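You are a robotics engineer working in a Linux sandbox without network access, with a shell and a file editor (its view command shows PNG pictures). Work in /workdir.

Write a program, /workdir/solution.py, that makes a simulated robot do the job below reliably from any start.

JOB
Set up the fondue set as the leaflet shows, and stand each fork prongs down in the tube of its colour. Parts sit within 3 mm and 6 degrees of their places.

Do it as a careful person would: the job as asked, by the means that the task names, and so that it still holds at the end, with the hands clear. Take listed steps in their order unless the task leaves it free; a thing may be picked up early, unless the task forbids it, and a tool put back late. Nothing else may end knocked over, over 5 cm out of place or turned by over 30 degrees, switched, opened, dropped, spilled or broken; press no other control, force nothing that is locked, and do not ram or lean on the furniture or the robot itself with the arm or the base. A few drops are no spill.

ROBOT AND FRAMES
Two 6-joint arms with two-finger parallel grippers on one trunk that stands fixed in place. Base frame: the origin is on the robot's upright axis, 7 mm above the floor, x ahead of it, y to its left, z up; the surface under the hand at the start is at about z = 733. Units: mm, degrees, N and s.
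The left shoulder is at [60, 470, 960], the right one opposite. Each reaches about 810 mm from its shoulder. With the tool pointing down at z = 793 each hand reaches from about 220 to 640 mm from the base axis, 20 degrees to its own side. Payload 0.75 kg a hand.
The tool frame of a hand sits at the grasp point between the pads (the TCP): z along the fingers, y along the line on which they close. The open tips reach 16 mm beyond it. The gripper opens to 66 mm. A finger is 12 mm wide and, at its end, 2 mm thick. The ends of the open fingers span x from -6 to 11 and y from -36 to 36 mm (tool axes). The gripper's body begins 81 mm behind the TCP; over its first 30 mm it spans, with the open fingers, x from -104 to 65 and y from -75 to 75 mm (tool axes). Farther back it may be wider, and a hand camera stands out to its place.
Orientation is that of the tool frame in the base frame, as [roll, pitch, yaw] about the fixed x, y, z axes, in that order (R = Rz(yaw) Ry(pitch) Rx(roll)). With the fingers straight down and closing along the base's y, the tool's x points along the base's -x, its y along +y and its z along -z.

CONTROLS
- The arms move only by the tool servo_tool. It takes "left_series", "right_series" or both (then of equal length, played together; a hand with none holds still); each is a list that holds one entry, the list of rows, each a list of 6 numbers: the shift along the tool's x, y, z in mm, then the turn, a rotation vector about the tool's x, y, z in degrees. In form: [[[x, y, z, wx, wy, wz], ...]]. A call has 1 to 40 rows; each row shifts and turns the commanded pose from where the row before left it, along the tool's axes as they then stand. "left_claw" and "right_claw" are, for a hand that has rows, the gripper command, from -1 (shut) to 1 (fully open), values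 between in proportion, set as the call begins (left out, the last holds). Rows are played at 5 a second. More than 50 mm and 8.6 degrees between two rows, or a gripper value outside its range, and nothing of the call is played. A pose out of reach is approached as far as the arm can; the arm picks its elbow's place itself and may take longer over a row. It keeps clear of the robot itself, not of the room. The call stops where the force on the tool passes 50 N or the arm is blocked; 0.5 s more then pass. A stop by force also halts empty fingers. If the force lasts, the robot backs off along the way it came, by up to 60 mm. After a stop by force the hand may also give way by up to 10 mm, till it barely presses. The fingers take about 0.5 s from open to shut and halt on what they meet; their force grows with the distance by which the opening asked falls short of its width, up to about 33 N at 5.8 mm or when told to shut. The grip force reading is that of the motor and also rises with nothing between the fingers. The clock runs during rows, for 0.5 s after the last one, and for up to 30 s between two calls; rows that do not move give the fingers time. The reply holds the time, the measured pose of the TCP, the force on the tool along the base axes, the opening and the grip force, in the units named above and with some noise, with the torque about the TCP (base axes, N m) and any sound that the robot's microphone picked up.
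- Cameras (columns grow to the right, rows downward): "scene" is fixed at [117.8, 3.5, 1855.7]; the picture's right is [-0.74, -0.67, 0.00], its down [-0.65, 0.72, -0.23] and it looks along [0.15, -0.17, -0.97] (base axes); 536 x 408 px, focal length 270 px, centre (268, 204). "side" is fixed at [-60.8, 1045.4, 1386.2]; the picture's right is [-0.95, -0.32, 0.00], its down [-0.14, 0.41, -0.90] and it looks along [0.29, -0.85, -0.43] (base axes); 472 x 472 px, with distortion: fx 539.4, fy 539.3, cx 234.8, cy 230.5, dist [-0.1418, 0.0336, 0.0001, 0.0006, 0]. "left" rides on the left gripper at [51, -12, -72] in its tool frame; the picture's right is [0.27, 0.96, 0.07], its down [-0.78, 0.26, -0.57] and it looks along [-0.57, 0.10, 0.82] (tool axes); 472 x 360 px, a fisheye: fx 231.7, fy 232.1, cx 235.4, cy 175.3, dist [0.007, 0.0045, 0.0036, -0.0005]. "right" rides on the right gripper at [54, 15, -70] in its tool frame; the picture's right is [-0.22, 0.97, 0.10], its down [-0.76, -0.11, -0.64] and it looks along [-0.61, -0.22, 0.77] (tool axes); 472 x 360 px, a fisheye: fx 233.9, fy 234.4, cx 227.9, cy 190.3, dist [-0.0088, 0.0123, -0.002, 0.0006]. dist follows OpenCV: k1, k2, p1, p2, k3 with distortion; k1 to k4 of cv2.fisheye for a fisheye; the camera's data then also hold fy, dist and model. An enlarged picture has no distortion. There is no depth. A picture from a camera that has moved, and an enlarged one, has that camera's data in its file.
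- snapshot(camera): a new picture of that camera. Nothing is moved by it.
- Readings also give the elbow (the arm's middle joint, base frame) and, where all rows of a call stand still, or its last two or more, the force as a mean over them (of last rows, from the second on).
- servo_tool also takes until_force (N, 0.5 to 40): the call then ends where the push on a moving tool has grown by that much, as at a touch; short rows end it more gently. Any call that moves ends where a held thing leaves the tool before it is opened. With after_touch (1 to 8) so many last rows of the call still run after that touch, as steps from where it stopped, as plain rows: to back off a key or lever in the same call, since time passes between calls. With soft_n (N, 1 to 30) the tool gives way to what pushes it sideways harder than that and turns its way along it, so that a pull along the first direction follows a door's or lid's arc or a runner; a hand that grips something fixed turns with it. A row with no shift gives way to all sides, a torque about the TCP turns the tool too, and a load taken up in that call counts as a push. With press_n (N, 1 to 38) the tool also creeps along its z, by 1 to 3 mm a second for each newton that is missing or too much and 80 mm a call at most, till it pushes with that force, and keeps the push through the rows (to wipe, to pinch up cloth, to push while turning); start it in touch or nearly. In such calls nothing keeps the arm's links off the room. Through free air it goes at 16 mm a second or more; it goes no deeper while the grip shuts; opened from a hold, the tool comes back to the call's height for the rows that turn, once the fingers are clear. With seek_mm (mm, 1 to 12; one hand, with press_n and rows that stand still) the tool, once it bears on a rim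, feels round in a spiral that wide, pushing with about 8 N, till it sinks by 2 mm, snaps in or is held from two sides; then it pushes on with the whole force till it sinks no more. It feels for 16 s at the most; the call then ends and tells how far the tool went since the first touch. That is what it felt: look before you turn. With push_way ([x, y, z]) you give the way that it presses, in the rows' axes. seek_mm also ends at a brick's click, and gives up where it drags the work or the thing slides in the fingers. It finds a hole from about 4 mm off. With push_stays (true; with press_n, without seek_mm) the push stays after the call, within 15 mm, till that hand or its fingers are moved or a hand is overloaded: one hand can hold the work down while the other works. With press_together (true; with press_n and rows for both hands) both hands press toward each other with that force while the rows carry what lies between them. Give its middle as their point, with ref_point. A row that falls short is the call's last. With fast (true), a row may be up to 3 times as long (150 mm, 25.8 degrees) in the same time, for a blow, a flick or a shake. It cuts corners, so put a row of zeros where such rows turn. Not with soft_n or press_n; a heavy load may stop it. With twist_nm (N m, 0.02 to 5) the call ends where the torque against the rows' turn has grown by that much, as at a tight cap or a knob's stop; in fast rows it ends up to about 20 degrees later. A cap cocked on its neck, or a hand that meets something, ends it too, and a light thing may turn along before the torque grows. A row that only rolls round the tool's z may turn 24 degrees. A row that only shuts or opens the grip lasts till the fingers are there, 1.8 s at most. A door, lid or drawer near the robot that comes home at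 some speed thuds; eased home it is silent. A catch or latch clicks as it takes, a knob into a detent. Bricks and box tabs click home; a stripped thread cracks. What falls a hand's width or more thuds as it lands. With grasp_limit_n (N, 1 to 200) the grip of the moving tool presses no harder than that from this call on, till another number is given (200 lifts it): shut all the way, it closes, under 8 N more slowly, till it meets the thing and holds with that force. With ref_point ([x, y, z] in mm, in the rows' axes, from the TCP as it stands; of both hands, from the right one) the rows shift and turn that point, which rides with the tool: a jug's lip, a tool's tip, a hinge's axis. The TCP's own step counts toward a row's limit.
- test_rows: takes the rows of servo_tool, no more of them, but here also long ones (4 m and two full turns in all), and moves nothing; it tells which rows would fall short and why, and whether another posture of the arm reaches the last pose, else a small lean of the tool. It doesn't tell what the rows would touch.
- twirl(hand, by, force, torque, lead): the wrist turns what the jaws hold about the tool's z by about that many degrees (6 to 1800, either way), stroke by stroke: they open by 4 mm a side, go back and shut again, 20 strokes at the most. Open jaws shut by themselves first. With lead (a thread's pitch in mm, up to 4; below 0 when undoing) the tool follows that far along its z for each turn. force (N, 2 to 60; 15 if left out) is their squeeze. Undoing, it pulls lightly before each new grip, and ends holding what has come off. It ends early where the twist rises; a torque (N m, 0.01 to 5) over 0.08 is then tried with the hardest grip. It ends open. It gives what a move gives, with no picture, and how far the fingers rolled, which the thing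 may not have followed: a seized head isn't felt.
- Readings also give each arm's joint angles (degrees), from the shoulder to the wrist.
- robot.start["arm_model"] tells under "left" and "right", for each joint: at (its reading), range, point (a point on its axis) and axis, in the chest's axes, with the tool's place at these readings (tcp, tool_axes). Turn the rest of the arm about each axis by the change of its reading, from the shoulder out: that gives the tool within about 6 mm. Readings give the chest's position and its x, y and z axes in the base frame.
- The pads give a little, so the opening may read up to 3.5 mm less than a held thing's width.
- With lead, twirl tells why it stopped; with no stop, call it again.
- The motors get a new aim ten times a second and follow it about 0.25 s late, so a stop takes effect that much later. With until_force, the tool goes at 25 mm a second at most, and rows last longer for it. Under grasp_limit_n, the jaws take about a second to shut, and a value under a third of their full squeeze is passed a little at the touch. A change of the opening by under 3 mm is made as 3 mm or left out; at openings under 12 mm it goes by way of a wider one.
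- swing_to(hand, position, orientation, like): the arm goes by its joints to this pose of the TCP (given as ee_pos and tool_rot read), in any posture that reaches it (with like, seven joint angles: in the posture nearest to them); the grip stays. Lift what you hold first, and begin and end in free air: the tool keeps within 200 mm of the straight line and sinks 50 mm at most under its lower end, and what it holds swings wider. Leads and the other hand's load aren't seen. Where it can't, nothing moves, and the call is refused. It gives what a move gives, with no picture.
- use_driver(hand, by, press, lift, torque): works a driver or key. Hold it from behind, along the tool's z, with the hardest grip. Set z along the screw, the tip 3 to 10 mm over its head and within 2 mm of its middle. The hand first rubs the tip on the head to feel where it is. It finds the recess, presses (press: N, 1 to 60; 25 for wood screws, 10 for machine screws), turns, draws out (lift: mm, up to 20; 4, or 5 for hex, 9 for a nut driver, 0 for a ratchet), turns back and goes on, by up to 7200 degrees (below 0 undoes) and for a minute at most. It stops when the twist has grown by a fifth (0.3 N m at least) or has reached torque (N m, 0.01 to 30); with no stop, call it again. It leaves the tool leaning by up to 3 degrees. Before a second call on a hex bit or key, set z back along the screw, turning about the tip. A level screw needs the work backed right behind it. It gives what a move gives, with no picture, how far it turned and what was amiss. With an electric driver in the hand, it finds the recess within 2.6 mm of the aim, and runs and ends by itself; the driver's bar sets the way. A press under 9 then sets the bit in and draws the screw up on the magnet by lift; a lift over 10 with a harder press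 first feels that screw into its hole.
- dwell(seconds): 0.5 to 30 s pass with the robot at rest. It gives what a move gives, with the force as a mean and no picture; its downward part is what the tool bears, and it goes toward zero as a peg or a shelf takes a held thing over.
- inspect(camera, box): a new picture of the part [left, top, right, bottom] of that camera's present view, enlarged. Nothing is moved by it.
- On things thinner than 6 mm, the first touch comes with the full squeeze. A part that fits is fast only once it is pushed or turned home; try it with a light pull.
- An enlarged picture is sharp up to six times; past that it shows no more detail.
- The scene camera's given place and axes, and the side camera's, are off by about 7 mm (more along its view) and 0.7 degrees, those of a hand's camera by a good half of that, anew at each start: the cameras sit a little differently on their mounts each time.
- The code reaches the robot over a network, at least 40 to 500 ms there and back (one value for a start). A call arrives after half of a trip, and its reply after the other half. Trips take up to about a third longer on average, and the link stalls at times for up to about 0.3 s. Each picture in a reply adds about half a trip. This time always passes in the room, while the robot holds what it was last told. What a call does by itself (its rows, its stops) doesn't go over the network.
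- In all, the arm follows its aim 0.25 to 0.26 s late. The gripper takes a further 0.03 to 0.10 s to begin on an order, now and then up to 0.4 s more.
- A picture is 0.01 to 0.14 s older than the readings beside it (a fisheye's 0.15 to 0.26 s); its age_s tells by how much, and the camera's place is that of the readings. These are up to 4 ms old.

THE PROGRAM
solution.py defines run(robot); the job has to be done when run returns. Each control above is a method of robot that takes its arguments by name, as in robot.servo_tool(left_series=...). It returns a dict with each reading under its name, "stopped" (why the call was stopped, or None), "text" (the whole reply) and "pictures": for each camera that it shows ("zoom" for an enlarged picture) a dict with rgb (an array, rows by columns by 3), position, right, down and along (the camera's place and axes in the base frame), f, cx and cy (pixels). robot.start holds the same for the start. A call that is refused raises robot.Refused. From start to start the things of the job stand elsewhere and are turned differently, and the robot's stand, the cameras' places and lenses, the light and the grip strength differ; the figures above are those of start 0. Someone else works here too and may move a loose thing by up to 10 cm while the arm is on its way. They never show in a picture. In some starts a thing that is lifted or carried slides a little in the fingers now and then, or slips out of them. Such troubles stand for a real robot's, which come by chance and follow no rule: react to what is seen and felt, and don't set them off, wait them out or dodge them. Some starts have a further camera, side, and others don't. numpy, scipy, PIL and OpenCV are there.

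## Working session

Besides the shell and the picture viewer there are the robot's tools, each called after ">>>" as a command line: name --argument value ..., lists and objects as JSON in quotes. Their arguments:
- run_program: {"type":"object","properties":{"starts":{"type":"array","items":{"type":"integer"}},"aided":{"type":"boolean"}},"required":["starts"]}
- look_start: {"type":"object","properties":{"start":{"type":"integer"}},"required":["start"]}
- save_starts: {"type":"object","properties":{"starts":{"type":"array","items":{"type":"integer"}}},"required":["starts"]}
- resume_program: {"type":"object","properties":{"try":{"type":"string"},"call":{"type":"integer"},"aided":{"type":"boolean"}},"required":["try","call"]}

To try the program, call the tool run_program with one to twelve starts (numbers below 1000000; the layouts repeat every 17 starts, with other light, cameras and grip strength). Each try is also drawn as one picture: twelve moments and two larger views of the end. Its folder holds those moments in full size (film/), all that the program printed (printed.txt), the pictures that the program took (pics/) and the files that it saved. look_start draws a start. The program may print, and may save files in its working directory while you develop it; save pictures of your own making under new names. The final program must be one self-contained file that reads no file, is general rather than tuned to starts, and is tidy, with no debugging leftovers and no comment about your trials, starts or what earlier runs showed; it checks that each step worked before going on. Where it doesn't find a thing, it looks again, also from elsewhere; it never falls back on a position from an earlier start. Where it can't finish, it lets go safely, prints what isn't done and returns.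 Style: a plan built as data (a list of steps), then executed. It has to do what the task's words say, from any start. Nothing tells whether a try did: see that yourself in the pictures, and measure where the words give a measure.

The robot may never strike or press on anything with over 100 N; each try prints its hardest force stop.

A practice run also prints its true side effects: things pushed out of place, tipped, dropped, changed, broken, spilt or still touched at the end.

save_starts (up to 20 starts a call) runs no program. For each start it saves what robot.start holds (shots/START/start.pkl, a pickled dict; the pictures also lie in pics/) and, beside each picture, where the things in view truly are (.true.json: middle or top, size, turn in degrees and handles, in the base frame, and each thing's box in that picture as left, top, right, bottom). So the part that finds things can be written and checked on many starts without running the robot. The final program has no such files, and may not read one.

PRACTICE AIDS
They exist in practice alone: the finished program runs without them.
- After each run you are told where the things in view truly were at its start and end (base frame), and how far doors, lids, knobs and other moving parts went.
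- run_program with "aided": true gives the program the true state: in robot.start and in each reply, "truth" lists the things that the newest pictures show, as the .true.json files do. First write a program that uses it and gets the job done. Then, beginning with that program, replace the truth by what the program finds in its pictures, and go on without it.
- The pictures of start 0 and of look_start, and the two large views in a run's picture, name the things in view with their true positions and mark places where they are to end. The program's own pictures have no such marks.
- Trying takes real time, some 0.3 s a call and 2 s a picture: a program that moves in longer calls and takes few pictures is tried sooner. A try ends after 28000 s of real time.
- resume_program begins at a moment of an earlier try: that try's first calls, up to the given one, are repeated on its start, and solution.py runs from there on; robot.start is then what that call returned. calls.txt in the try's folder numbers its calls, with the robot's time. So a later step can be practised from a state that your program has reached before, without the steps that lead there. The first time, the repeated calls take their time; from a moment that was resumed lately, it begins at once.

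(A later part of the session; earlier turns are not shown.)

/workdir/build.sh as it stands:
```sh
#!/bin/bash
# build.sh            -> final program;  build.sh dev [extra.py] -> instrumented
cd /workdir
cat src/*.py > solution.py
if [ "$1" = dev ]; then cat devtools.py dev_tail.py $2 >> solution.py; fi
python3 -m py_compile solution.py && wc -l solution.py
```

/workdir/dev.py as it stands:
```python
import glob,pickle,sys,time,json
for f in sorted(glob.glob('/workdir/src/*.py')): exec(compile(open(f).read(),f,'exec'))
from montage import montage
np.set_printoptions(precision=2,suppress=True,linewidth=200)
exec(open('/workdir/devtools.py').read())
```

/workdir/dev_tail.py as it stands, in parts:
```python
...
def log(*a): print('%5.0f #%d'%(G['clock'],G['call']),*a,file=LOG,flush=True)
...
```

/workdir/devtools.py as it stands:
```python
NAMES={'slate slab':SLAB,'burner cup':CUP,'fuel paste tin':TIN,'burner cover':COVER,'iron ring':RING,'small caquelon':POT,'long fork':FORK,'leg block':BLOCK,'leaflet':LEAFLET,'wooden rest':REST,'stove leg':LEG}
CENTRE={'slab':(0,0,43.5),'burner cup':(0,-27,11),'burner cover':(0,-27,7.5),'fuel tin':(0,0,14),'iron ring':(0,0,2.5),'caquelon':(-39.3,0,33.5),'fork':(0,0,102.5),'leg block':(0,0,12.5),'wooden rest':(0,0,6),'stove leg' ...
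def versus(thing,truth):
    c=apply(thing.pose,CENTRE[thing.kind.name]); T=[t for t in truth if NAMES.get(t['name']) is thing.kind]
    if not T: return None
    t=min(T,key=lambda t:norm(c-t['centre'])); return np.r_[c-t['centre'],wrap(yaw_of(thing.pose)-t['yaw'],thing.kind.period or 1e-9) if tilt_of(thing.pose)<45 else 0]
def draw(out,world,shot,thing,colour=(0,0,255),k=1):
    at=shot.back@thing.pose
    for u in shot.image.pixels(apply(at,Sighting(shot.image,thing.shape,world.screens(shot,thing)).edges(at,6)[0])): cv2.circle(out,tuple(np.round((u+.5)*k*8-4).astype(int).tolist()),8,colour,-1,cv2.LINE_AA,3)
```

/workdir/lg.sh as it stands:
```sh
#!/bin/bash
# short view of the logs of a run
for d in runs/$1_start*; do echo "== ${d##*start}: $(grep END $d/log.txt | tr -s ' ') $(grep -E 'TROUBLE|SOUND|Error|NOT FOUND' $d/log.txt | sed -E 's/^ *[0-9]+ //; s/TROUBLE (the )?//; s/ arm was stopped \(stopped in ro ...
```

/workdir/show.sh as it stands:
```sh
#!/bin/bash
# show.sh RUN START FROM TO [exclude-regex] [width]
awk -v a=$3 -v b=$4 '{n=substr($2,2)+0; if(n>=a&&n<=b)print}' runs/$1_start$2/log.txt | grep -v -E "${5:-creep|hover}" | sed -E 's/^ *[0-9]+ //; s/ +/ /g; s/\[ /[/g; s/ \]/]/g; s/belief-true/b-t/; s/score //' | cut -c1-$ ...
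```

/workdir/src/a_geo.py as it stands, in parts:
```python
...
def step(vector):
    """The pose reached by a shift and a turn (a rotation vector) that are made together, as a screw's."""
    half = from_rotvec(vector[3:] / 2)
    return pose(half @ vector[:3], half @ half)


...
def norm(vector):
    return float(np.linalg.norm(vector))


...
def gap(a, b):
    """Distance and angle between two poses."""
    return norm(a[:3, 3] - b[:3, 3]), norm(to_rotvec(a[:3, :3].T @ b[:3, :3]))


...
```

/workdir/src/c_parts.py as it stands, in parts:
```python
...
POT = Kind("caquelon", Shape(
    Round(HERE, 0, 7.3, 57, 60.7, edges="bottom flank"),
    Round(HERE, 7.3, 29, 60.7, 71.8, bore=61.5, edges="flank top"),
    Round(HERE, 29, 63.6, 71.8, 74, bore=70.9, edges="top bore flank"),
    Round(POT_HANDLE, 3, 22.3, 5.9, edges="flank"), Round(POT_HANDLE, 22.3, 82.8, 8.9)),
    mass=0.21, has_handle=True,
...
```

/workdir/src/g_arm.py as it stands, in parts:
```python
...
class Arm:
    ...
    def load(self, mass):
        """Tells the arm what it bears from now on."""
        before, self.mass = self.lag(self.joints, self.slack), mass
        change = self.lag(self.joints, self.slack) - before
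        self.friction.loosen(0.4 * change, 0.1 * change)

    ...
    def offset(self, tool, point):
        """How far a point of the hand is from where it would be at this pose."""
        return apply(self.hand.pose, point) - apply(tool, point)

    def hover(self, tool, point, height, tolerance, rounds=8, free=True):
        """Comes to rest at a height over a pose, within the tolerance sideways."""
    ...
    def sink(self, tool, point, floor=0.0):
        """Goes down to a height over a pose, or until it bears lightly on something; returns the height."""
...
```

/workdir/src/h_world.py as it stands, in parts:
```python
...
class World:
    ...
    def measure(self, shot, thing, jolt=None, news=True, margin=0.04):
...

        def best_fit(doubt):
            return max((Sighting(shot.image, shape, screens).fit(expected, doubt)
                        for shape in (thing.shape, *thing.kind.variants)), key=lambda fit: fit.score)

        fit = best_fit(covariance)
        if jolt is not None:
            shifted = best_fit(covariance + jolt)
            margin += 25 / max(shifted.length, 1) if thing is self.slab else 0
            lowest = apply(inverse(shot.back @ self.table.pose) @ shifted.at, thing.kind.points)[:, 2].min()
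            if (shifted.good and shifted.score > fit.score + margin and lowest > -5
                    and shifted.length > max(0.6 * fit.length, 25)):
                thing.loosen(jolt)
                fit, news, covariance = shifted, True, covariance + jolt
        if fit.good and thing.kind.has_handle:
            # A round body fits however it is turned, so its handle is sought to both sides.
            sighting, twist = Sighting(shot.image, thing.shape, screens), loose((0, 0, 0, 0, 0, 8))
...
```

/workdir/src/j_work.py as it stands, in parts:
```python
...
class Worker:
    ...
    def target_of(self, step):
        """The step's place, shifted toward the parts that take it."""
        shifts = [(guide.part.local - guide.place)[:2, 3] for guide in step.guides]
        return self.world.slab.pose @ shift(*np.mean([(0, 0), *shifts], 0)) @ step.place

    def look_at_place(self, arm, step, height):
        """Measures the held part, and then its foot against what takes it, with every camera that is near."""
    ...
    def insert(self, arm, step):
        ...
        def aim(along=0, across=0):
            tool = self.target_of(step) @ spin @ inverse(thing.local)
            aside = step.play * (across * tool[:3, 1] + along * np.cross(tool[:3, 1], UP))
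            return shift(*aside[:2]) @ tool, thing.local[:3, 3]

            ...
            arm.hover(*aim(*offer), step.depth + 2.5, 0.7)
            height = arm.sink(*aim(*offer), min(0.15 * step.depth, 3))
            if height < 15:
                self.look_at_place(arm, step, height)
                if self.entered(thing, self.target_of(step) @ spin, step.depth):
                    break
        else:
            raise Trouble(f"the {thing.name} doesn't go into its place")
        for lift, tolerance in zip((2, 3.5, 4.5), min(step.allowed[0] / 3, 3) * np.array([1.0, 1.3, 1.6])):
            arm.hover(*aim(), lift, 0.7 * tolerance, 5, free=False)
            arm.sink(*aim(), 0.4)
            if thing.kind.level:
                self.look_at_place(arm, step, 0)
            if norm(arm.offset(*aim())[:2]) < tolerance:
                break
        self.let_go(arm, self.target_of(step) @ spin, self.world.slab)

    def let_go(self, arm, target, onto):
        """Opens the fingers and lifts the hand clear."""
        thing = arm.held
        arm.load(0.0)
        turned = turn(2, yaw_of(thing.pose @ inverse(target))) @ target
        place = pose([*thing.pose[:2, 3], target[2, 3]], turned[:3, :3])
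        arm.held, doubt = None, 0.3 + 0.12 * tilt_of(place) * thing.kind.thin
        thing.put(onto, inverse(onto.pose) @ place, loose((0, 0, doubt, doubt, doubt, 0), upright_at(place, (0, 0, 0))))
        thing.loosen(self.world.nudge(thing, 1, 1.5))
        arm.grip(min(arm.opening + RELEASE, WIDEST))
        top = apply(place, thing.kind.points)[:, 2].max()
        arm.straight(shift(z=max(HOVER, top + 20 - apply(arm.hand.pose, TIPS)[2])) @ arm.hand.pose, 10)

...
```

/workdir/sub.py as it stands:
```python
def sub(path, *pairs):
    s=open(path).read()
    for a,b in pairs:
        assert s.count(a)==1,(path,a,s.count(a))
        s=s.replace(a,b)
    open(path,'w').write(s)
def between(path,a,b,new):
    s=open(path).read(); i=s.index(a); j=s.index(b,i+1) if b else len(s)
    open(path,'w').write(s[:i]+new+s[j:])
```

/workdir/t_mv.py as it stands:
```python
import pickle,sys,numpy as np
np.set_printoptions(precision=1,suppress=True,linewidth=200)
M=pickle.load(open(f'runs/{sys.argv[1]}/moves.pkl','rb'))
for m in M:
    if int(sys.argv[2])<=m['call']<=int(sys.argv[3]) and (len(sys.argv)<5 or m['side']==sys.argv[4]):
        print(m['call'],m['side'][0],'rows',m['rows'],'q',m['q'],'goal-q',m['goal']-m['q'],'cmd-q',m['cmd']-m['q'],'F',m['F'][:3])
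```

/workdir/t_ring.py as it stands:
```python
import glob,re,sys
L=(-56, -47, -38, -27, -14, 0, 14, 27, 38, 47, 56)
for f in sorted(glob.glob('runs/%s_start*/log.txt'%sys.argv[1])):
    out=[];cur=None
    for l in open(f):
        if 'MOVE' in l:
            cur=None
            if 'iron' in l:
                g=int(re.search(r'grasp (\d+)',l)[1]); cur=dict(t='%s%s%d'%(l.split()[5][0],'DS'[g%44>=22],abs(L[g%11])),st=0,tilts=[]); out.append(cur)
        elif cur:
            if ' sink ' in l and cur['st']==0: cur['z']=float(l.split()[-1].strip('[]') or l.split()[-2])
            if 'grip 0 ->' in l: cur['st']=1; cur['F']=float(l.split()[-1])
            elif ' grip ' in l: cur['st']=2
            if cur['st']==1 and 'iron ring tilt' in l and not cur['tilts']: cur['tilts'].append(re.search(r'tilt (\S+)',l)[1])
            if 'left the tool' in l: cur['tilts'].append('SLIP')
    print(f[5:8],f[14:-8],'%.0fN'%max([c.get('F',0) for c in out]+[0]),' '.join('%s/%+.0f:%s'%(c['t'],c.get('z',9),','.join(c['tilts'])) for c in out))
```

```bash
cd /workdir && python3 - <<'EOF'
from sub import *
sub('src/h_world.py',("if thing is self.slab else 0","if thing is self.slab or thing.seated else 0"))
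between('src/j_work.py','        for lift, tolerance in zip((2, 3.5','    def let_go','''        self.centre(arm, step, aim)
        self.let_go(arm, self.target_of(step) @ spin, self.world.slab)

    def centre(self, arm, step, aim):
        """Eases the held part, which is down in its place, to the middle of it."""
        for lift, tolerance in zip((2, 3.5, 4.5), min(step.allowed[0] / 3, 3) * np.array([1.0, 1.3, 1.6])):
            arm.hover(*aim(), lift, 0.7 * tolerance, 5, free=False)
            arm.sink(*aim(), 0.4)
            if arm.held.kind.level:
                self.look_at_place(arm, step, 0)
            if norm(arm.offset(*aim())[:2]) < tolerance:
                break

''')
EOF
cat > x_pot.py <<'EOF'
_centre=Worker.centre
def centre(self,arm,step,aim):
    if arm.held.kind is not POT: return _centre(self,arm,step,aim)
    for k in range(9):
        mode='ABC'[k%3]; a=np.radians(40+120*(k//3)); offer=(2.5*np.cos(a),2.5*np.sin(a))
        arm.load(POT.mass); arm.hover(*aim(*offer),10,1.0); arm.sink(*aim(*offer),1); self.look_at_place(arm,step,0)
        e0=arm.offset(*aim()); n0=G['n']
        if mode=='A': _centre(self,arm,step,aim)
        else:
            arm.load(0.0 if mode=='B' else 0.4*POT.mass)
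            for tol in (1.0,1.3,1.6):
                arm.hover(*aim(),0 if mode=='B' else 0.8,0.7*tol,5,free=False); arm.sink(*aim(),0.4); self.look_at_place(arm,step,0)
                if norm(arm.offset(*aim())[:2])<tol: break
        e=arm.offset(*aim()); log('CENTRE',mode,'%.1f'%norm(e0[:2]),'%.1f'%norm(e[:2]),'%.1f'%e[2],'%.1f'%gap(arm.hand.pose,aim()[0])[1],G['n']-n0)
Worker.centre=centre
_mp=make_plan
def make_plan(w,t): return _mp(w,t)[:8]
EOF
sed -n 1,30p dev_tail.py | cut -c1-200; tail -12 dev_tail.py | cut -c1-200
```

```text
# ======== dev instrumentation ========
import time, traceback, pickle, os
np.set_printoptions(precision=1,suppress=True,linewidth=200)
LOG=open('log.txt','w'); G={'truth':[], 'n':0,'clock':0,'t0':time.time(),'call':0,'shots':[]}
def log(*a): print('%5.0f #%d'%(G['clock'],G['call']),*a,file=LOG,flush=True)
class Spy:
    def __init__(s,r): s.r=r; s.start=r.start; s.Refused=r.Refused
    def __getattr__(s,n):
        def f(**k):
            r=getattr(s.r,n)(**k); G['call']+=1; G['clock']=r.get('clock',G['clock']); G['reply']=r
            if r.get('truth'): G['truth']=r['truth']
            if r.get('stopped'): log('STOPPED',*[r[s+k] for s in('left','right') if s in r['stopped'] for k in('_wrist_force','_joint angles','_opening')])
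            for line in r.get('text','').split('\n'):
                if any(w in line.lower() for w in('sound','thud','click','heard')): log('SOUND',line[:150])
            return r
        return f
def wrapm(cls,name,after=None,before=None):
    old=getattr(cls,name)
    def new(*a,**k):
        if before: before(*a,**k)
        r=old(*a,**k)
        if after: after(r,*a,**k)
        return r
    setattr(cls,name,staticmethod(new) if isinstance(cls.__dict__[name],staticmethod) else new)
def sd(w,a,b): return np.sqrt(np.diag(w.belief.doubt(a,b)))
def _pre(w,shot,thing,jolt=None,news=True,margin=0): G['pre']=shot.back@thing.pose
def _meas(fit,w,shot,thing,jolt=None,news=True,margin=0):
    G["w"]=w
    if not shot.arm and jolt is None and (thing.parent is w.table or thing.parent is w.slab and fit.length>600): return
    final(); log('END real %.0f'%(time.time()-G['t0']))
    pickle.dump(G['moves'],open('moves.pkl','wb'))
    if KEEP: pickle.dump(G['shots'],open('shots.pkl','wb'))
_print=print
def print(*a,**k):
    if 'file' in k or not str(a[0]).startswith('Trouble'): _print(*a,**k)
_mk=make_plan
def make_plan(w,t): G['plan']=_mk(w,t); return G['plan']
def final():
    w=G.get('w')
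    for st in G.get('plan',[]):
        if st.part: log('FINAL',st.part.name,'tries',st.tries,'error %.2f'%st.error(),true_rel(w,st.part))
```

```bash
cd /workdir && sed -i "s/G\['n'\]/G['call']/g" x_pot.py && ./build.sh dev x_pot.py
```

```text
2516 solution.py
```

>>> run_program --starts '[46,50,41,45,49,48,27,20]' --aided true

```text
start 46: the program ran to its end; ended at 927 s after 627 calls; force stops 0; side effects: none; picture: runs/038_start46/film.png
truly, at the start (base frame, mm): slate slab middle [593.0, -117.0, 782.0], turned -89.0 degrees; burner cup middle [368.0, -137.0, 749.0], turned 144.0 degrees; fuel paste tin middle [352.0, -282.0, 752.0], turned 106.0 degrees; burner cover middle [357.0, 0.0, 746.0], turned -82.0 degrees; stove leg middle [389.0, -476.0, 788.0], turned -102.0 degrees; stove leg middle [363.0, -509.0, 788.0], turned -85.0 degrees; stove leg middle [336.0, -542.0, 788.0], turned -9.0 degrees; iron ring middle [547.0, 158.0, 753.0], turned 125.0 degrees; small caquelon middle [565.0, -406.0, 772.0], turned -179.0 degrees; long fork middle [360.0, 208.0, 744.0], turned -94.0 degrees; long fork middle [407.0, 202.0, 744.0], turned -89.0 degrees; long fork middle [325.0, 198.0, 744.0], turned -89.0 degrees; long fork middle [445.0, 208.0, 744.0], turned -93.0 degrees; wooden rest middle [547.0, 160.0, 744.0], turned -78.0 degrees; leg block middle [363.0, -509.0, 751.0], turned -128.0 degrees
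truly, at the end (base frame, mm): slate slab middle [594.0, -117.0, 782.0], turned -89.0 degrees; burner cup middle [567.0, -65.0, 766.0], turned -105.0 degrees; fuel paste tin middle [592.0, -73.0, 773.0], turned -105.0 degrees; burner cover middle [566.0, -80.0, 785.0], turned -74.0 degrees; stove leg middle [561.0, -130.0, 800.0], turned -5.0 degrees; stove leg middle [559.0, -16.0, 800.0], turned -179.0 degrees; stove leg middle [659.0, -71.0, 800.0], turned -74.0 degrees; iron ring middle [426.0, 24.0, 741.0], turned 49.0 degrees; small caquelon middle [565.0, -406.0, 772.0], turned -179.0 degrees; long fork middle [360.0, 208.0, 744.0], turned -94.0 degrees; long fork middle [414.0, 216.0, 744.0], turned -84.0 degrees; long fork middle [325.0, 198.0, 744.0], turned -89.0 degrees; long fork middle [446.0, 211.0, 744.0], turned -91.0 degrees; leg block middle [362.0, -509.0, 751.0], turned -128.0 degrees
Not done: set the iron ring on the legs; set the caquelon on the ring.

start 50: the program ran to its end; ended at 1207 s after 833 calls; force stops 0; side effects: none; picture: runs/038_start50/film.png
truly, at the start (base frame, mm): slate slab middle [549.0, -128.0, 781.0], turned -108.0 degrees; burner cup middle [362.0, -114.0, 749.0], turned -102.0 degrees; fuel paste tin middle [321.0, -301.0, 752.0], turned -157.0 degrees; burner cover middle [378.0, 32.0, 745.0], turned 105.0 degrees; stove leg middle [336.0, -377.0, 787.0], turned -7.0 degrees; stove leg middle [332.0, -419.0, 787.0], turned 129.0 degrees; stove leg middle [327.0, -461.0, 787.0], turned -21.0 degrees; iron ring middle [617.0, 174.0, 752.0], turned 95.0 degrees; small caquelon middle [554.0, -388.0, 771.0], turned -28.0 degrees; long fork middle [319.0, 203.0, 744.0], turned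 83.0 degrees; long fork middle [350.0, 212.0, 744.0], turned -95.0 degrees; long fork middle [419.0, 212.0, 744.0], turned -85.0 degrees; long fork middle [471.0, 154.0, 744.0], turned 84.0 degrees; leg block middle [332.0, -419.0, 750.0], turned -96.0 degrees
truly, at the end (base frame, mm): slate slab middle [549.0, -128.0, 781.0], turned -108.0 degrees; burner cup middle [540.0, -71.0, 766.0], turned -122.0 degrees; fuel paste tin middle [562.0, -86.0, 773.0], turned -100.0 degrees; burner cover middle [535.0, -85.0, 784.0], turned -93.0 degrees; stove leg middle [514.0, -129.0, 799.0], turned -20.0 degrees; stove leg middle [549.0, -20.0, 799.0], turned -3.0 degrees; stove leg middle [626.0, -106.0, 799.0], turned -168.0 degrees; iron ring middle [563.0, -86.0, 837.0], turned 132.0 degrees; small caquelon middle [577.0, -48.0, 873.0], turned -109.0 degrees; long fork middle [319.0, 203.0, 744.0], turned 83.0 degrees; long fork middle [350.0, 212.0, 744.0], turned -95.0 degrees; long fork middle [419.0, 212.0, 744.0], turned -85.0 degrees; long fork middle [471.0, 154.0, 744.0], turned 84.0 degrees; leg block middle [332.0, -419.0, 750.0], turned -96.0 degrees
The fondue set is set up.

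start 41: the program ran to its end; ended at 1120 s after 822 calls; force stops 9, the hardest at 50 N; side effects: none; picture: runs/038_start41/film.png
truly, at the start (base frame, mm): slate slab middle [634.0, -161.0, 782.0], turned -107.0 degrees; burner cup middle [452.0, -151.0, 750.0], turned -100.0 degrees; fuel paste tin middle [441.0, -282.0, 753.0], turned -127.0 degrees; burner cover middle [443.0, -8.0, 746.0], turned 160.0 degrees; stove leg middle [404.0, -379.0, 788.0], turned -172.0 degrees; stove leg middle [421.0, -418.0, 788.0], turned -131.0 degrees; stove leg middle [438.0, -456.0, 788.0], turned -89.0 degrees; iron ring middle [656.0, 147.0, 753.0], turned 92.0 degrees; small caquelon middle [594.0, -505.0, 772.0], turned 93.0 degrees; long fork middle [456.0, 189.0, 745.0], turned -103.0 degrees; long fork middle [500.0, 160.0, 745.0], turned -94.0 degrees; long fork middle [534.0, 99.0, 745.0], turned -92.0 degrees; long fork middle [412.0, 184.0, 745.0], turned -91.0 degrees; leg block middle [421.0, -418.0, 751.0], turned -67.0 degrees; wooden rest middle [654.0, 151.0, 745.0], turned -106.0 degrees
truly, at the end (base frame, mm): slate slab middle [634.0, -161.0, 782.0], turned -107.0 degrees; burner cup middle [626.0, -102.0, 767.0], turned -124.0 degrees; fuel paste tin middle [649.0, -117.0, 774.0], turned -67.0 degrees; burner cover middle [621.0, -117.0, 785.0], turned -92.0 degrees; stove leg middle [711.0, -138.0, 800.0], turned -92.0 degrees; stove leg middle [634.0, -54.0, 800.0], turned -52.0 degrees; stove leg middle [599.0, -163.0, 800.0], turned -9.0 degrees; iron ring middle [659.0, 149.0, 753.0], turned 95.0 degrees; small caquelon middle [594.0, -505.0, 772.0], turned 93.0 degrees; long fork middle [456.0, 189.0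, 745.0], turned -103.0 degrees; long fork middle [500.0, 160.0, 745.0], turned -94.0 degrees; long fork middle [534.0, 99.0, 745.0], turned -92.0 degrees; long fork middle [412.0, 184.0, 745.0], turned -91.0 degrees
Not done: set the iron ring on the legs; set the caquelon on the ring.

start 45: the program ran to its end; ended at 1260 s after 919 calls; force stops 0; side effects: none; picture: runs/038_start45/film.png
truly, at the start (base frame, mm): slate slab middle [603.0, -80.0, 782.0], turned -89.0 degrees; burner cup middle [427.0, -173.0, 749.0], turned 102.0 degrees; fuel paste tin middle [283.0, -184.0, 752.0], turned -94.0 degrees; burner cover middle [373.0, -43.0, 746.0], turned -12.0 degrees; stove leg middle [371.0, -355.0, 788.0], turned -54.0 degrees; stove leg middle [389.0, -393.0, 788.0], turned 44.0 degrees; stove leg middle [408.0, -430.0, 788.0], turned 103.0 degrees; iron ring middle [548.0, 250.0, 753.0], turned -65.0 degrees; small caquelon middle [583.0, -382.0, 772.0], turned 50.0 degrees; long fork middle [366.0, 249.0, 744.0], turned -98.0 degrees; long fork middle [268.0, 284.0, 744.0], turned 96.0 degrees; long fork middle [309.0, 263.0, 744.0], turned -81.0 degrees; long fork middle [422.0, 274.0, 744.0], turned 93.0 degrees; wooden rest middle [551.0, 252.0, 744.0], turned -85.0 degrees; leg block middle [389.0, -393.0, 751.0], turned -64.0 degrees
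truly, at the end (base frame, mm): slate slab middle [603.0, -80.0, 782.0], turned -89.0 degrees; burner cup middle [576.0, -29.0, 766.0], turned -105.0 degrees; fuel paste tin middle [602.0, -35.0, 773.0], turned 72.0 degrees; burner cover middle [577.0, -43.0, 785.0], turned -74.0 degrees; stove leg middle [668.0, -35.0, 800.0], turned 45.0 degrees; stove leg middle [569.0, 21.0, 800.0], turned 124.0 degrees; stove leg middle [570.0, -93.0, 800.0], turned -161.0 degrees; iron ring middle [603.0, -35.0, 838.0], turned -89.0 degrees; small caquelon middle [602.0, 4.0, 874.0], turned -89.0 degrees; long fork middle [366.0, 249.0, 744.0], turned -98.0 degrees; long fork middle [268.0, 284.0, 744.0], turned 96.0 degrees; long fork middle [309.0, 263.0, 744.0], turned -81.0 degrees; long fork middle [422.0, 274.0, 744.0], turned 93.0 degrees
The fondue set is set up.

start 49: the program ran to its end; ended at 1405 s after 1169 calls; force stops 4, the hardest at 50 N; side effects: none; picture: runs/038_start49/film.png
truly, at the start (base frame, mm): slate slab middle [555.0, -44.0, 776.0], turned -91.0 degrees; burner cup middle [342.0, 144.0, 743.0], turned 178.0 degrees; fuel paste tin middle [376.0, -204.0, 746.0], turned 168.0 degrees; burner cover middle [417.0, -18.0, 740.0], turned 172.0 degrees; stove leg middle [404.0, -339.0, 782.0], turned 23.0 degrees; stove leg middle [407.0, -381.0, 782.0], turned 87.0 degrees; stove leg middle [409.0, -422.0, 782.0], turned 108.0 degrees; iron ring middle [571.0, 290.0, 747.0], turned 135.0 degrees; small caquelon middle [603.0, -342.0, 766.0], turned -116.0 degrees; long fork middle [278.0, 357.0, 739.0], turned 98.0 degrees; long fork middle [430.0, 370.0, 739.0], turned 89.0 degrees; long fork middle [390.0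, 303.0, 739.0], turned 100.0 degrees; long fork middle [359.0, 326.0, 739.0], turned 99.0 degrees; leg block middle [407.0, -381.0, 745.0], turned -87.0 degrees
truly, at the end (base frame, mm): slate slab middle [555.0, -44.0, 776.0], turned -91.0 degrees; burner cup middle [529.0, 9.0, 760.0], turned -109.0 degrees; fuel paste tin middle [555.0, 0.0, 767.0], turned -120.0 degrees; burner cover middle [528.0, -8.0, 779.0], turned -74.0 degrees; stove leg middle [622.0, 0.0, 794.0], turned 109.0 degrees; stove leg middle [523.0, 59.0, 794.0], turned -168.0 degrees; stove leg middle [522.0, -56.0, 794.0], turned -150.0 degrees; iron ring middle [556.0, 1.0, 832.0], turned 149.0 degrees; small caquelon middle [555.0, 40.0, 868.0], turned -90.0 degrees; long fork middle [278.0, 357.0, 739.0], turned 98.0 degrees; long fork middle [430.0, 370.0, 739.0], turned 89.0 degrees; long fork middle [390.0, 303.0, 739.0], turned 100.0 degrees; long fork middle [359.0, 326.0, 739.0], turned 99.0 degrees
The fondue set is set up.

start 48: the program ran to its end; ended at 1356 s after 902 calls; force stops 0; side effects: none; picture: runs/038_start48/film.png
truly, at the start (base frame, mm): slate slab middle [538.0, -55.0, 783.0], turned -168.0 degrees; burner cup middle [604.0, -226.0, 751.0], turned 100.0 degrees; fuel paste tin middle [336.0, -102.0, 754.0], turned 27.0 degrees; burner cover middle [277.0, 15.0, 747.0], turned 6.0 degrees; stove leg middle [353.0, -265.0, 789.0], turned -135.0 degrees; stove leg middle [345.0, -307.0, 789.0], turned -33.0 degrees; stove leg middle [338.0, -348.0, 789.0], turned 62.0 degrees; iron ring middle [502.0, 176.0, 754.0], turned -84.0 degrees; small caquelon middle [610.0, -434.0, 773.0], turned 125.0 degrees; long fork middle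 [301.0, 237.0, 746.0], turned -102.0 degrees; long fork middle [392.0, 216.0, 746.0], turned -85.0 degrees; long fork middle [338.0, 117.0, 746.0], turned -95.0 degrees; long fork middle [216.0, 209.0, 746.0], turned -93.0 degrees; leg block middle [345.0, -307.0, 752.0], turned -100.0 degrees; wooden rest middle [498.0, 179.0, 746.0], turned -92.0 degrees; leaflet middle [805.0, -82.0, 873.0], turned -88.0 degrees
truly, at the end (base frame, mm): slate slab middle [538.0, -55.0, 783.0], turned -168.0 degrees; burner cup middle [584.0, -19.0, 768.0], turned 177.0 degrees; fuel paste tin middle [583.0, -46.0, 775.0], turned 53.0 degrees; burner cover middle [571.0, -22.0, 786.0], turned -153.0 degrees; stove leg middle [520.0, -25.0, 801.0], turned 173.0 degrees; stove leg middle [596.0, -110.0, 801.0], turned -99.0 degrees; stove leg middle [631.0, -2.0, 801.0], turned -16.0 degrees; iron ring middle [582.0, -45.0, 839.0], turned -168.0 degrees; small caquelon middle [620.0, -38.0, 875.0], turned -168.0 degrees; long fork middle [301.0, 237.0, 746.0], turned -102.0 degrees; long fork middle [392.0, 216.0, 746.0], turned -85.0 degrees; long fork middle [338.0, 117.0, 746.0], turned -95.0 degrees; long fork middle [216.0, 209.0, 746.0], turned -93.0 degrees
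The fondue set is set up.

start 27: the program ran to its end; ended at 1422 s after 893 calls; force stops 0; side effects: none; picture: runs/038_start27/film.png
truly, at the start (base frame, mm): slate slab middle [589.0, -117.0, 780.0], turned -91.0 degrees; burner cup middle [346.0, -156.0, 747.0], turned 173.0 degrees; fuel paste tin middle [451.0, -310.0, 750.0], turned -51.0 degrees; burner cover middle [358.0, -29.0, 744.0], turned 57.0 degrees; stove leg middle [467.0, -402.0, 786.0], turned -102.0 degrees; stove leg middle [468.0, -444.0, 786.0], turned 35.0 degrees; stove leg middle [469.0, -486.0, 786.0], turned 162.0 degrees; iron ring middle [623.0, 125.0, 751.0], turned 100.0 degrees; small caquelon middle [716.0, -427.0, 770.0], turned 2.0 degrees; long fork middle [424.0, 169.0, 742.0], turned -101.0 degrees; long fork middle [396.0, 185.0, 742.0], turned -95.0 degrees; long fork middle [282.0, 171.0, 742.0], turned -87.0 degrees; long fork middle [333.0, 225.0, 742.0], turned -73.0 degrees; leg block middle [468.0, -444.0, 749.0], turned -89.0 degrees; wooden rest middle [625.0, 130.0, 742.0], turned -104.0 degrees
truly, at the end (base frame, mm): slate slab middle [589.0, -117.0, 780.0], turned -91.0 degrees; burner cup middle [565.0, -63.0, 764.0], turned -107.0 degrees; fuel paste tin middle [591.0, -71.0, 771.0], turned 23.0 degrees; burner cover middle [565.0, -78.0, 783.0], turned -76.0 degrees; stove leg middle [656.0, -73.0, 798.0], turned -17.0 degrees; stove leg middle [559.0, -14.0, 798.0], turned 151.0 degrees; stove leg middle [556.0, -128.0, 798.0], turned 109.0 degrees; iron ring middle [591.0, -72.0, 836.0], turned -91.0 degrees; small caquelon middle [592.0, -32.0, 872.0], turned -91.0 degrees; long fork middle [424.0, 169.0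, 742.0], turned -101.0 degrees; long fork middle [396.0, 185.0, 742.0], turned -95.0 degrees; long fork middle [282.0, 171.0, 742.0], turned -87.0 degrees; long fork middle [333.0, 225.0, 742.0], turned -73.0 degrees
The fondue set is set up.

start 20: the program ran to its end; ended at 1044 s after 819 calls; force stops 0; side effects: none; picture: runs/038_start20/film.png
truly, at the start (base frame, mm): slate slab middle [547.0, -91.0, 776.0], turned 177.0 degrees; burner cup middle [296.0, -63.0, 743.0], turned 179.0 degrees; fuel paste tin middle [285.0, -183.0, 746.0], turned -112.0 degrees; burner cover middle [326.0, 72.0, 740.0], turned 14.0 degrees; stove leg middle [269.0, -297.0, 782.0], turned 29.0 degrees; stove leg middle [276.0, -338.0, 782.0], turned 55.0 degrees; stove leg middle [283.0, -379.0, 782.0], turned -73.0 degrees; iron ring middle [542.0, 241.0, 747.0], turned -71.0 degrees; small caquelon middle [504.0, -301.0, 766.0], turned -160.0 degrees; long fork middle [246.0, 277.0, 738.0], turned -93.0 degrees; long fork middle [316.0, 297.0, 738.0], turned 88.0 degrees; long fork middle [403.0, 296.0, 738.0], turned 83.0 degrees; long fork middle [349.0, 297.0, 738.0], turned -95.0 degrees; wooden rest middle [538.0, 238.0, 738.0], turned -92.0 degrees; leg block middle [276.0, -338.0, 745.0], turned -81.0 degrees
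truly, at the end (base frame, mm): slate slab middle [547.0, -91.0, 776.0], turned 177.0 degrees; burner cup middle [601.0, -67.0, 760.0], turned 162.0 degrees; fuel paste tin middle [593.0, -92.0, 767.0], turned 36.0 degrees; burner cover middle [586.0, -66.0, 779.0], turned -168.0 degrees; stove leg middle [652.0, -64.0, 794.0], turned 137.0 degrees; stove leg middle [536.0, -57.0, 794.0], turned -153.0 degrees; stove leg middle [588.0, -160.0, 794.0], turned -127.0 degrees; iron ring middle [592.0, -94.0, 832.0], turned -63.0 degrees; small caquelon middle [631.0, -97.0, 868.0], turned 177.0 degrees; long fork middle [246.0, 277.0, 738.0], turned -93.0 degrees; long fork middle [316.0, 297.0, 738.0], turned 88.0 degrees; long fork middle [403.0, 296.0, 738.0], turned 83.0 degrees; long fork middle [349.0, 297.0, 738.0], turned -95.0 degrees
The fondue set is set up.
```

```bash
cd /workdir && ./lg.sh 038 9; python3 t_ring.py 038; for d in runs/038*; do echo -n "${d##*start}: "; grep CENTRE $d/log.txt | awk '{printf "%s %s>%s/%s n%s; ",$4,$5,$6,$8,$9}'; echo; done
```

```text
== 20:  1043 #819 END real 1135 
     offers+-2
== 27:  1416 #893 END real 1529 
   cup* 0.0/0.7;  cov 0.47  offers+-4
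== 41:  1117 #822 END real 1041 #550 left stop 11 force;#604 left stop 13 force;#649 left stop 10 force;#651 left stop 8 force;#696 left stop 10 force;#698 left stop 8 force;#743 left stop 10 force;#745 left stop 8 force;#789 left stop 10 force;
   rest 4.7/0.9; rest 8.0/6.7; rest 3.5/2.0; rest 12.2/11.0; rest 3.2/1.0;   offers+-3
== 45:  1257 #919 END real 1375 
    caq 0.46  offers+-2
== 46:  926 #627 END real 824 #462 right stop 9 slip;#494 right stop 10 slip;#523 right stop 10 slip;#556 right stop 11 slip;#590 left stop 8 slip;#615 left stop 11 slip;
   red 22.2/6.3; yell 4.2/1.3; cup* 0.0/0.6;  tin 0.47  offers+-6
== 48:  1351 #902 END real 1529 
     offers+-2
== 49:  1404 #1169 END real 1735 #80 left stop 8 slip;#836 right stop 6 force;#840 right stop 6 force;#842 right stop 6 force;#844 right stop 7 force;
    cov 0.52  offers+-3
== 50:  1204 #833 END real 1454 #217 burner cover isn't where it was;
    cov 0.58  offers+-4
038 20 34N lD14/-2:1.1 rD38/+0:7.8
038 27 33N lD38/-2:0.7 rS0/+2:0.6 rD38/-0:7.0
038 41 32N lS38/-1:0.6 lD38/-0:0.8 lD38/-0:1.3 lD38/-3:1.3 lD38/+0:2.2 lD38/-2:2.9
038 45 33N lD0/+1:0.4 rD38/+1:7.5
038 46 34N lD14/+1:3.5 rS0/+2:SLIP rS0/+1:SLIP rS27/+2:SLIP rS27/+1:SLIP lS0/+1:SLIP lS0/+1:SLIP
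038 48 30N lD14/-0:1.2 rS0/+1:2.3 rD38/-0:6.7
038 49 25N lD38/-2:3.0
038 50 23N lD38/+1:1.9 rD27/+1:7.0
20: A 1.3>0.5/0.6 n6; B 2.4>1.2/0.6 n18; C 2.2>1.0/0.5 n5; A 2.8>0.5/0.6 n10; B 3.0>0.3/0.7 n5; C 1.8>0.6/0.4 n9; A 3.9>0.6/0.3 n7; B 1.8>1.6/0.4 n27; C 2.5>0.4/0.5 n5; 
27: A 0.3>1.4/0.7 n22; B 0.9>0.4/1.0 n9; C 1.4>1.0/0.3 n9; A 5.2>1.1/0.4 n35; B 2.3>1.0/0.5 n9; C 2.7>0.9/0.8 n5; A 3.4>1.1/0.9 n30; B 4.2>0.3/0.6 n18; C 4.6>0.9/0.2 n8; 
41: 
45: A 1.0>1.0/1.0 n21; B 1.3>0.4/0.3 n9; C 1.1>0.3/0.6 n15; A 3.4>0.7/0.8 n7; B 3.7>1.3/0.8 n18; C 3.4>1.0/0.4 n7; A 2.7>0.9/1.5 n9; B 4.4>2.1/0.7 n27; C 3.8>1.1/1.2 n18; 
46: 
48: A 3.0>0.3/0.4 n6; B 3.0>1.0/0.8 n27; C 2.3>1.4/1.1 n27; A 2.4>0.5/1.2 n10; B 3.2>1.0/1.0 n14; C 3.5>0.8/0.5 n7; A 2.7>0.8/0.5 n7; B 1.8>0.7/0.6 n24; C 3.3>0.3/0.5 n7; 
49: A 3.3>0.9/1.0 n9; B 1.7>0.7/1.3 n9; C 2.9>0.9/1.0 n9; A 2.7>1.7/1.0 n32; B 4.9>0.8/0.7 n18; C 2.3>1.3/0.2 n18; A 2.6>1.9/1.2 n29; A 1.7>0.8/0.8 n8; B 1.7>0.5/0.8 n9; C 3.0>1.1/0.7 n18; A 3.2>0.3/1.2 n11; B 3.9>1.4/0.5 n23; C 2.8>1.1/1.0 n18; A 1.9>1.6/1.3 n33; B 4.1>1.1/0.5 n16; C 2.8>1.2/0.4 n18; 
50: A 2.5>0.9/1.2 n17; B 0.7>0.8/1.1 n3; C 1.7>0.9/1.1 n32; A 3.6>0.9/1.4 n15; B 3.8>0.5/0.6 n6; C 3.9>0.8/0.7 n15; A 2.9>0.3/0.9 n23; B 4.1>0.3/0.3 n5; C 2.8>1.0/0.8 n8; 
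```

```bash
cd /workdir && ./show.sh 038 41 525 650 'pic|creep|hover|survey' 130; python3 t_mv.py 038_start41 545 553 left | cut -c1-200; python3 t_mv.py 038_start41 598 607 left | cut -c1-200; cat t_sat.py | head -30
```

```text
#534 MOVE iron ring left cost 52.2 grasp 30 [415.9 -66.1 741.7] real 725
#535 travel left err [-1. 0.8 1.1] q [-24 52 64 -39 46 -106] open 42.0
#538 iron ring tilt 0.1 true [-301. -69. 14.5] yaw -161 tilt 0 b-t [0.6 -3.4 -0.3]
#543 iron ring tilt 0.1 true [-301. -69. 14.5] yaw -161 tilt 0 b-t [0.5 -3.4 -0.3]
#547 sink [-0.4 0.1 -1.3]
#548 grip 0 -> 26.7 31.8
#549 STOPPED [-4.4, 2.9, -1.0] [24.3, 55.9, 0.0, 63.9, 39.4, 45.5, 104.6] 26.0
#549 REGAIN left [-0.1 0. -0. 0.1 0.2 -0.2 -0.1 0.2 0.2 0.1 0. 0.1]
#550 TROUBLE the left arm was stopped (stopped in row 11 (left hand): the force on the tool passed its limit at 50 N (the readings
#551 straight err [-7.2 3.3 -35.9] 2.8 open 26.0
#551 REGAIN left [0. -1.6 0. 0. 0.1 -0.2 0. 0.6 0. 0. 0. 0.1]
#553 travel left err [1.8 -0.3 -0.4] q [-24 54 63 -40 46 -105] open 26.0
#556 iron ring tilt 0.6 true [-302.9 -69.6 48.5] yaw -159 tilt 1 b-t [1. -3.8 -0.7]
#565 sink [1.4 -1.1 0.2]
#566 grip 38.0 -> 38.0 0.1
#567 straight err [0.9 0.1 3.6] 0.3 open 38.0
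#570 iron ring tilt 0.1 true [-302.5 -67.4 14.5] yaw -160 tilt 0 b-t [0.6 -3.8 -0.8]
#584 MOVE iron ring left cost 41.6 grasp 8 [430.9 -66.1 741.8] real 778
#585 travel left err [-0. -1.2 0.3] q [-24 54 61 -39 49 -103] open 42.0
#588 iron ring tilt 0.1 true [-302.5 -67.4 14.5] yaw -160 tilt 0 b-t [0.5 -3.7 -0.7]
#596 iron ring tilt 0.2 true [-302.5 -67.4 14.5] yaw -160 tilt 0 b-t [0.6 -3.7 -0.7]
#601 sink [-1.2 0.4 -0.2]
#602 grip 0 -> 26.7 32.4
#603 STOPPED [-5.4, 2.8, 0.7] [23.5, 57.4, 0.0, 61.7, 40.4, 47.0, 101.5] 26.5
#603 REGAIN left [0.1 0.2 -0.2 0.1 0. -0. -0. -0. -0. -0. 0.1 -0.]
#604 TROUBLE the left arm was stopped (stopped in row 13 (left hand): the force on the tool passed its limit at 50 N (the readings
#605 straight err [-7.7 3.7 -34.9] 2.7 open 26.5
#605 REGAIN left [0. -1.5 0. 0. 0.1 -0.4 0. 0.6 0. 0. 0. 0.1]
#607 travel left err [-2.7 0.8 -17.7] q [-24 56 62 -41 47 -102] open 26.5
#610 iron ring tilt 0.8 true [-301.3 -71.2 32.5] yaw -160 tilt 1 b-t [1.2 -3.6 -1.8]
#617 sink [0.1 -0.4 0.7]
#618 grip 38.5 -> 38.4 0.0
#619 straight err [1.7 -1.3 12.1] 1.1 open 38.4
#621 iron ring tilt 0.2 true [-303.2 -68.6 14.5] yaw -159 tilt 0 b-t [0.7 -3.2 -0.8]
#635 MOVE iron ring left cost 41.1 grasp 8 [415.9 -66.1 741.7] real 831
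#636 travel left err [-2.2 2.1 -7.4] q [-24 54 62 -39 48 -104] open 41.6
#639 iron ring tilt 0.2 true [-303.2 -68.6 14.5] yaw -159 tilt 0 b-t [0.7 -3.1 -0.6]
#643 iron ring tilt 0.2 true [-303.2 -68.6 14.5] yaw -159 tilt 0 b-t [0.7 -3.2 -0.5]
#646 sink [-0.3 0.2 -0.5]
#647 grip 0 -> 26.5 32.3
#648 STOPPED [-7.1, 3.7, 0.1] [23.7, 57.3, 0.0, 62.7, 41.9, 45.4, 100.5] 26.5
#648 REGAIN left [-0.1 -0.2 0.1 -0.1 -0. 0. -0. 0.3 -0.1 0.1 0.1 0.1]
#649 TROUBLE the left arm was stopped (stopped in row 10 (left hand): the force on the tool passed its limit at 50 N (the readings
#650 STOPPED [-7.5, 2.8, 2.3] [23.7, 56.2, 0.0, 63.3, 39.9, 47.6, 103.0] 26.5
#650 REGAIN left [0. 0. 0. 0. 0. 0. 0. 0. 0. 0. 0. 0.]
545 l rows 1 q [ -24.3   56.7   62.8  -41.3   43.2 -102.3] goal-q [ 0.   0.1 -0.2  0.5  0.2 -0.5] cmd-q [-0.1 -1.7 -0.5  0.4  0.4 -0.8] F [14.  -6.5 -5.7]
546 l rows 1 q [ -24.3   56.8   62.9  -41.2   43.  -102.7] goal-q [-0.   0.1 -0.   0.1  0.1  0.1] cmd-q [-0.1 -0.2 -0.4  0.1  0.  -0.4] F [ 6.2 -2.3  4.2]
547 l rows 2 q [ -24.3   57.4   62.9  -41.7   42.7 -101.9] goal-q [ 0.  -0.1 -0.   0.   0.   0. ] cmd-q [-0.1 -0.3 -0.4 -0.4  0.   0.1] F [-8.7  2.6  5.1]
551 l rows 7 q [ -24.3   55.1   63.7  -36.7   48.7 -108. ] goal-q [ 0.  -3.6  0.4  0.   0.1 -0.6] cmd-q [ 0.  -7.3 -0.7 -0.2  0.2 -0.4] F [ 25.6 -11.2 -29. ]
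553 l rows 5 q [ -24.1   54.1   62.6  -39.8   45.7 -104.8] goal-q [-0.2 -0.4  0.6  0.5 -0.2 -0.5] cmd-q [-0.1 -4.2 -0.6  0.  -0.5  0.3] F [ 14.7  -5.4 -14.1]
598 l rows 1 q [-23.6  58.   61.3 -42.6  44.7 -98.3] goal-q [-0.   0.2 -0.1  0.2  0.3 -0.2] cmd-q [ 0.  -0.1 -0.6  0.1  0.5 -0.1] F [ 5.9 -3.2  3.3]
599 l rows 1 q [-23.7  58.1  61.4 -42.5  45.1 -98.5] goal-q [ 0.   0.1 -0.1 -0.2 -0.2  0.2] cmd-q [ 0.1 -0.2 -0.5 -0.4  0.2  0.2] F [-7.8  2.   4.8]
600 l rows 1 q [-23.7  58.1  61.2 -42.4  45.2 -98.7] goal-q [-0.  -0.1  0.2 -0.  -0.4  0.2] cmd-q [ 0.1 -1.6 -0.3 -0.  -0.5  0. ] F [-15.3   6.7   0.7]
601 l rows 2 q [-23.7  58.6  61.3 -42.6  44.8 -98.8] goal-q [-0.   0.  -0.  -0.1 -0.3  0.6] cmd-q [ 0.1 -0.2 -0.5 -0.4 -0.5  0.7] F [-18.2   8.8   7.5]
605 l rows 6 q [ -23.4   56.4   62.   -38.1   49.8 -104.2] goal-q [-0.  -3.3  0.1  0.1  0.2 -0.8] cmd-q [-0.  -7.1 -0.8 -0.1  0.3 -0.7] F [ 31.6 -13.8 -27.9]
607 l rows 5 q [ -23.7   56.4   61.6  -41.1   46.6 -101.6] goal-q [-0.  -2.   0.6  0.3 -0.1 -0.2] cmd-q [-0.2 -5.8 -0.6 -0.2 -0.3  0.6] F [ 26.  -10.7 -20.6]
exec(open('dev.py').read())
import re
def feats(q,lev):
    F=chain(q); h=unit(F[4,:3,3]*[1,1,0]); return F[2,:3,3]@h,F[4,:3,3]@h,F[6,:3,2]@h,abs(lev)
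for f in sorted(sum([glob.glob('runs/%s*/moves.pkl'%r) for r in sys.argv[1:]],[])):
    M=pickle.load(open(f,'rb')); out=f[5:8]+'/'+f[14:16].strip('/')
    stops=[int(m[1]) for l in open(f.replace('moves.pkl','log.txt')) if (m:=re.search(r'#(\d+) TROUBLE.*the force on',l))]
    for held in('iron ring','caquelon'):
        up=[m for m in M if m['held']==held and m['goal'][1]-m['q0'][1]<-.7]
        if not up: continue
        own=lambda m:np.dot(feats(m['q0'],0),(.0094,.0153,.88,0))
        ok=[m for m in up if m['q'][1]-m['goal'][1]<.6]; bad=[m for m in M if m['held']==held and m.get('call',0)+1 in stops]
        dn=[m for m in M if m['held']==held and m['free'] and abs(m['slack'][1])>.9 and abs(m['q'][1]-m['goal'][1])<.5]
        b=max(ok,key=own); out+='  %s ok %.2f/%d'%(held[-4:],own(b),abs(b['lev'][1]))+''.join(' BAD %.2f/%d'%(own(m),abs(m['lev'][1])) for m in bad[:1])
    e=[m for m in M if m['held'] not in('iron ring','caquelon') and m['goal'][1]-m['q0'][1]<-.7 and m['q'][1]-m['goal'][1]<.6]
    print(out,' light %.2f'%max(map(own,e)))
```

```bash
cd /workdir && grep -n -i "hand.\?over\|hand_on\|relay\|passes it\|other hand takes" src_bak*/*.py | cut -c1-170 | head; grep -l -i "hand_over\|handover" runs/*/solution.py | head -3; ./show.sh 038 46 400 500 'pic|creep|hover|survey' 130
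```

```text
runs/027_start1/solution.py
runs/027_start2/solution.py
runs/027_start7/solution.py
#400 stove leg tilt 0.2 true [12.4 -33.2 61.5] yaw 84 tilt 0 b-t [-0.5 -0.1 -0.6]
#400 DONE stove leg error 0.06 [-0.4 -0.1 -0.5 -0.3 -0. 120.6] true [12.4 -33.2 61.5] yaw 84 tilt 0 b-t [-0.5 -0.1 -0.5]
#411 MOVE iron ring left cost 21.0 grasp 147 [390.7 3.4 740.] real 576
#412 travel left err [-2. -1. -0.6] q [-35 42 77 -9 53 41] open 42.1
#414 iron ring tilt 0.1 true [-275.8 -41.2 14.5] yaw -146 tilt 0 b-t [-1.3 0.7 -0.5]
#420 iron ring tilt 0.1 true [-275.8 -41.2 14.5] yaw -146 tilt 0 b-t [-1.3 0.6 -0.5]
#422 sink [0.1 -0. 0.6]
#423 grip 0 -> 26.0 32.7
#424 straight err [-1.3 1.3 -4.6] 0.8 open 26.0
#427 iron ring tilt 3.5 true [-279.8 -45.1 51.5] yaw -144 tilt 4 b-t [-0. 1.6 -0.9]
#428 travel left err [-0.3 0.4 -0.3] q [-51 43 80 -14 57 97] open 26.0
#431 iron ring tilt 0.4 true [-121.6 -205.9 36.5] yaw 149 tilt 0 b-t [-0.9 0.7 -0.7]
#437 sink [1. -2. 5.6]
#438 grip 38.0 -> 38.2 0.8
#439 straight err [1.3 -0.9 3.1] 0.8 open 38.0
#442 iron ring tilt 0.2 true [-119.6 -204.9 2.5] yaw 149 tilt 0 b-t [-1. 0.9 -0.7]
#443 MOVE iron ring right cost 15.6 grasp 115 [449.3 -167.8 748.9] real 620
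#444 travel right err [0.4 -0.9 0.3] q [56 42 77 0 61 -77] open 41.6
#446 iron ring tilt 0.1 true [-119.6 -204.9 2.5] yaw 149 tilt 0 b-t [-1. 0.7 -0.5]
#453 iron ring tilt 0.1 true [-119.6 -204.9 2.5] yaw 149 tilt 0 b-t [-0.9 0.6 -0.5]
#459 sink [-0.4 -1.3 1.6]
#460 grip 0 -> 26.0 33.6
#461 STOPPED [-0.1, 0.6, -1.4] [-49.9, -16.9, 0.0, 104.0, -1.4, 95.1, -1.3] 38.0 [0.6, 1.4, 0.5] [56.4, 42.6, 0.0, 76.6, 0.3, 60.3
#461 REGAIN right [-0.1 -0. 0.2 -0.1 -0. 0. 0.1 0. -0.1 0. -0. 0.]
#462 TROUBLE the right arm was stopped (stopped in row 9 (right hand): the held thing left the tool; the commanded pose is now the
#463 grip 12.0 -> 12.0 0.0
#474 find iron ring (array([401.4, 12.4, 740.4]), 0, 'true [-130.4 -194.8 2.5] yaw 150 tilt 0 b-t [-0.7 0.2 -0.5]')
#474 MOVE iron ring right cost 15.5 grasp 126 [449.6 -167.8 748.9] real 654
#475 travel right err [-0.5 0.7 0.8] q [56 45 71 0 64 102] open 42.1
#478 iron ring tilt 0.1 true [-130.4 -194.8 2.5] yaw 150 tilt 0 b-t [-0.8 0.2 -0.5]
#484 iron ring tilt 0.1 true [-130.4 -194.8 2.5] yaw 150 tilt 0 b-t [-0.8 0.3 -0.4]
#491 sink [0.6 1.2 1.]
#492 grip 0 -> 26.0 33.1
#493 STOPPED [-0.8, -0.9, -1.5] [-49.9, -16.9, 0.0, 104.0, -1.4, 95.1, -1.3] 38.0 [1.1, -0.7, -0.8] [55.8, 46.3, 0.0, 70.0, -0.1, 
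#493 REGAIN right [0.1 -0. -0.1 -0. -0.1 -0. -0. -0. -0. -0. -0.1 -0.]
#494 TROUBLE the right arm was stopped (stopped in row 10 (right hand): the held thing left the tool; the commanded pose is now th
#495 grip 12.0 -> 12.0 0.1
#496 straight err [0.7 0.7 0.2] 0.2 open 12.0
```

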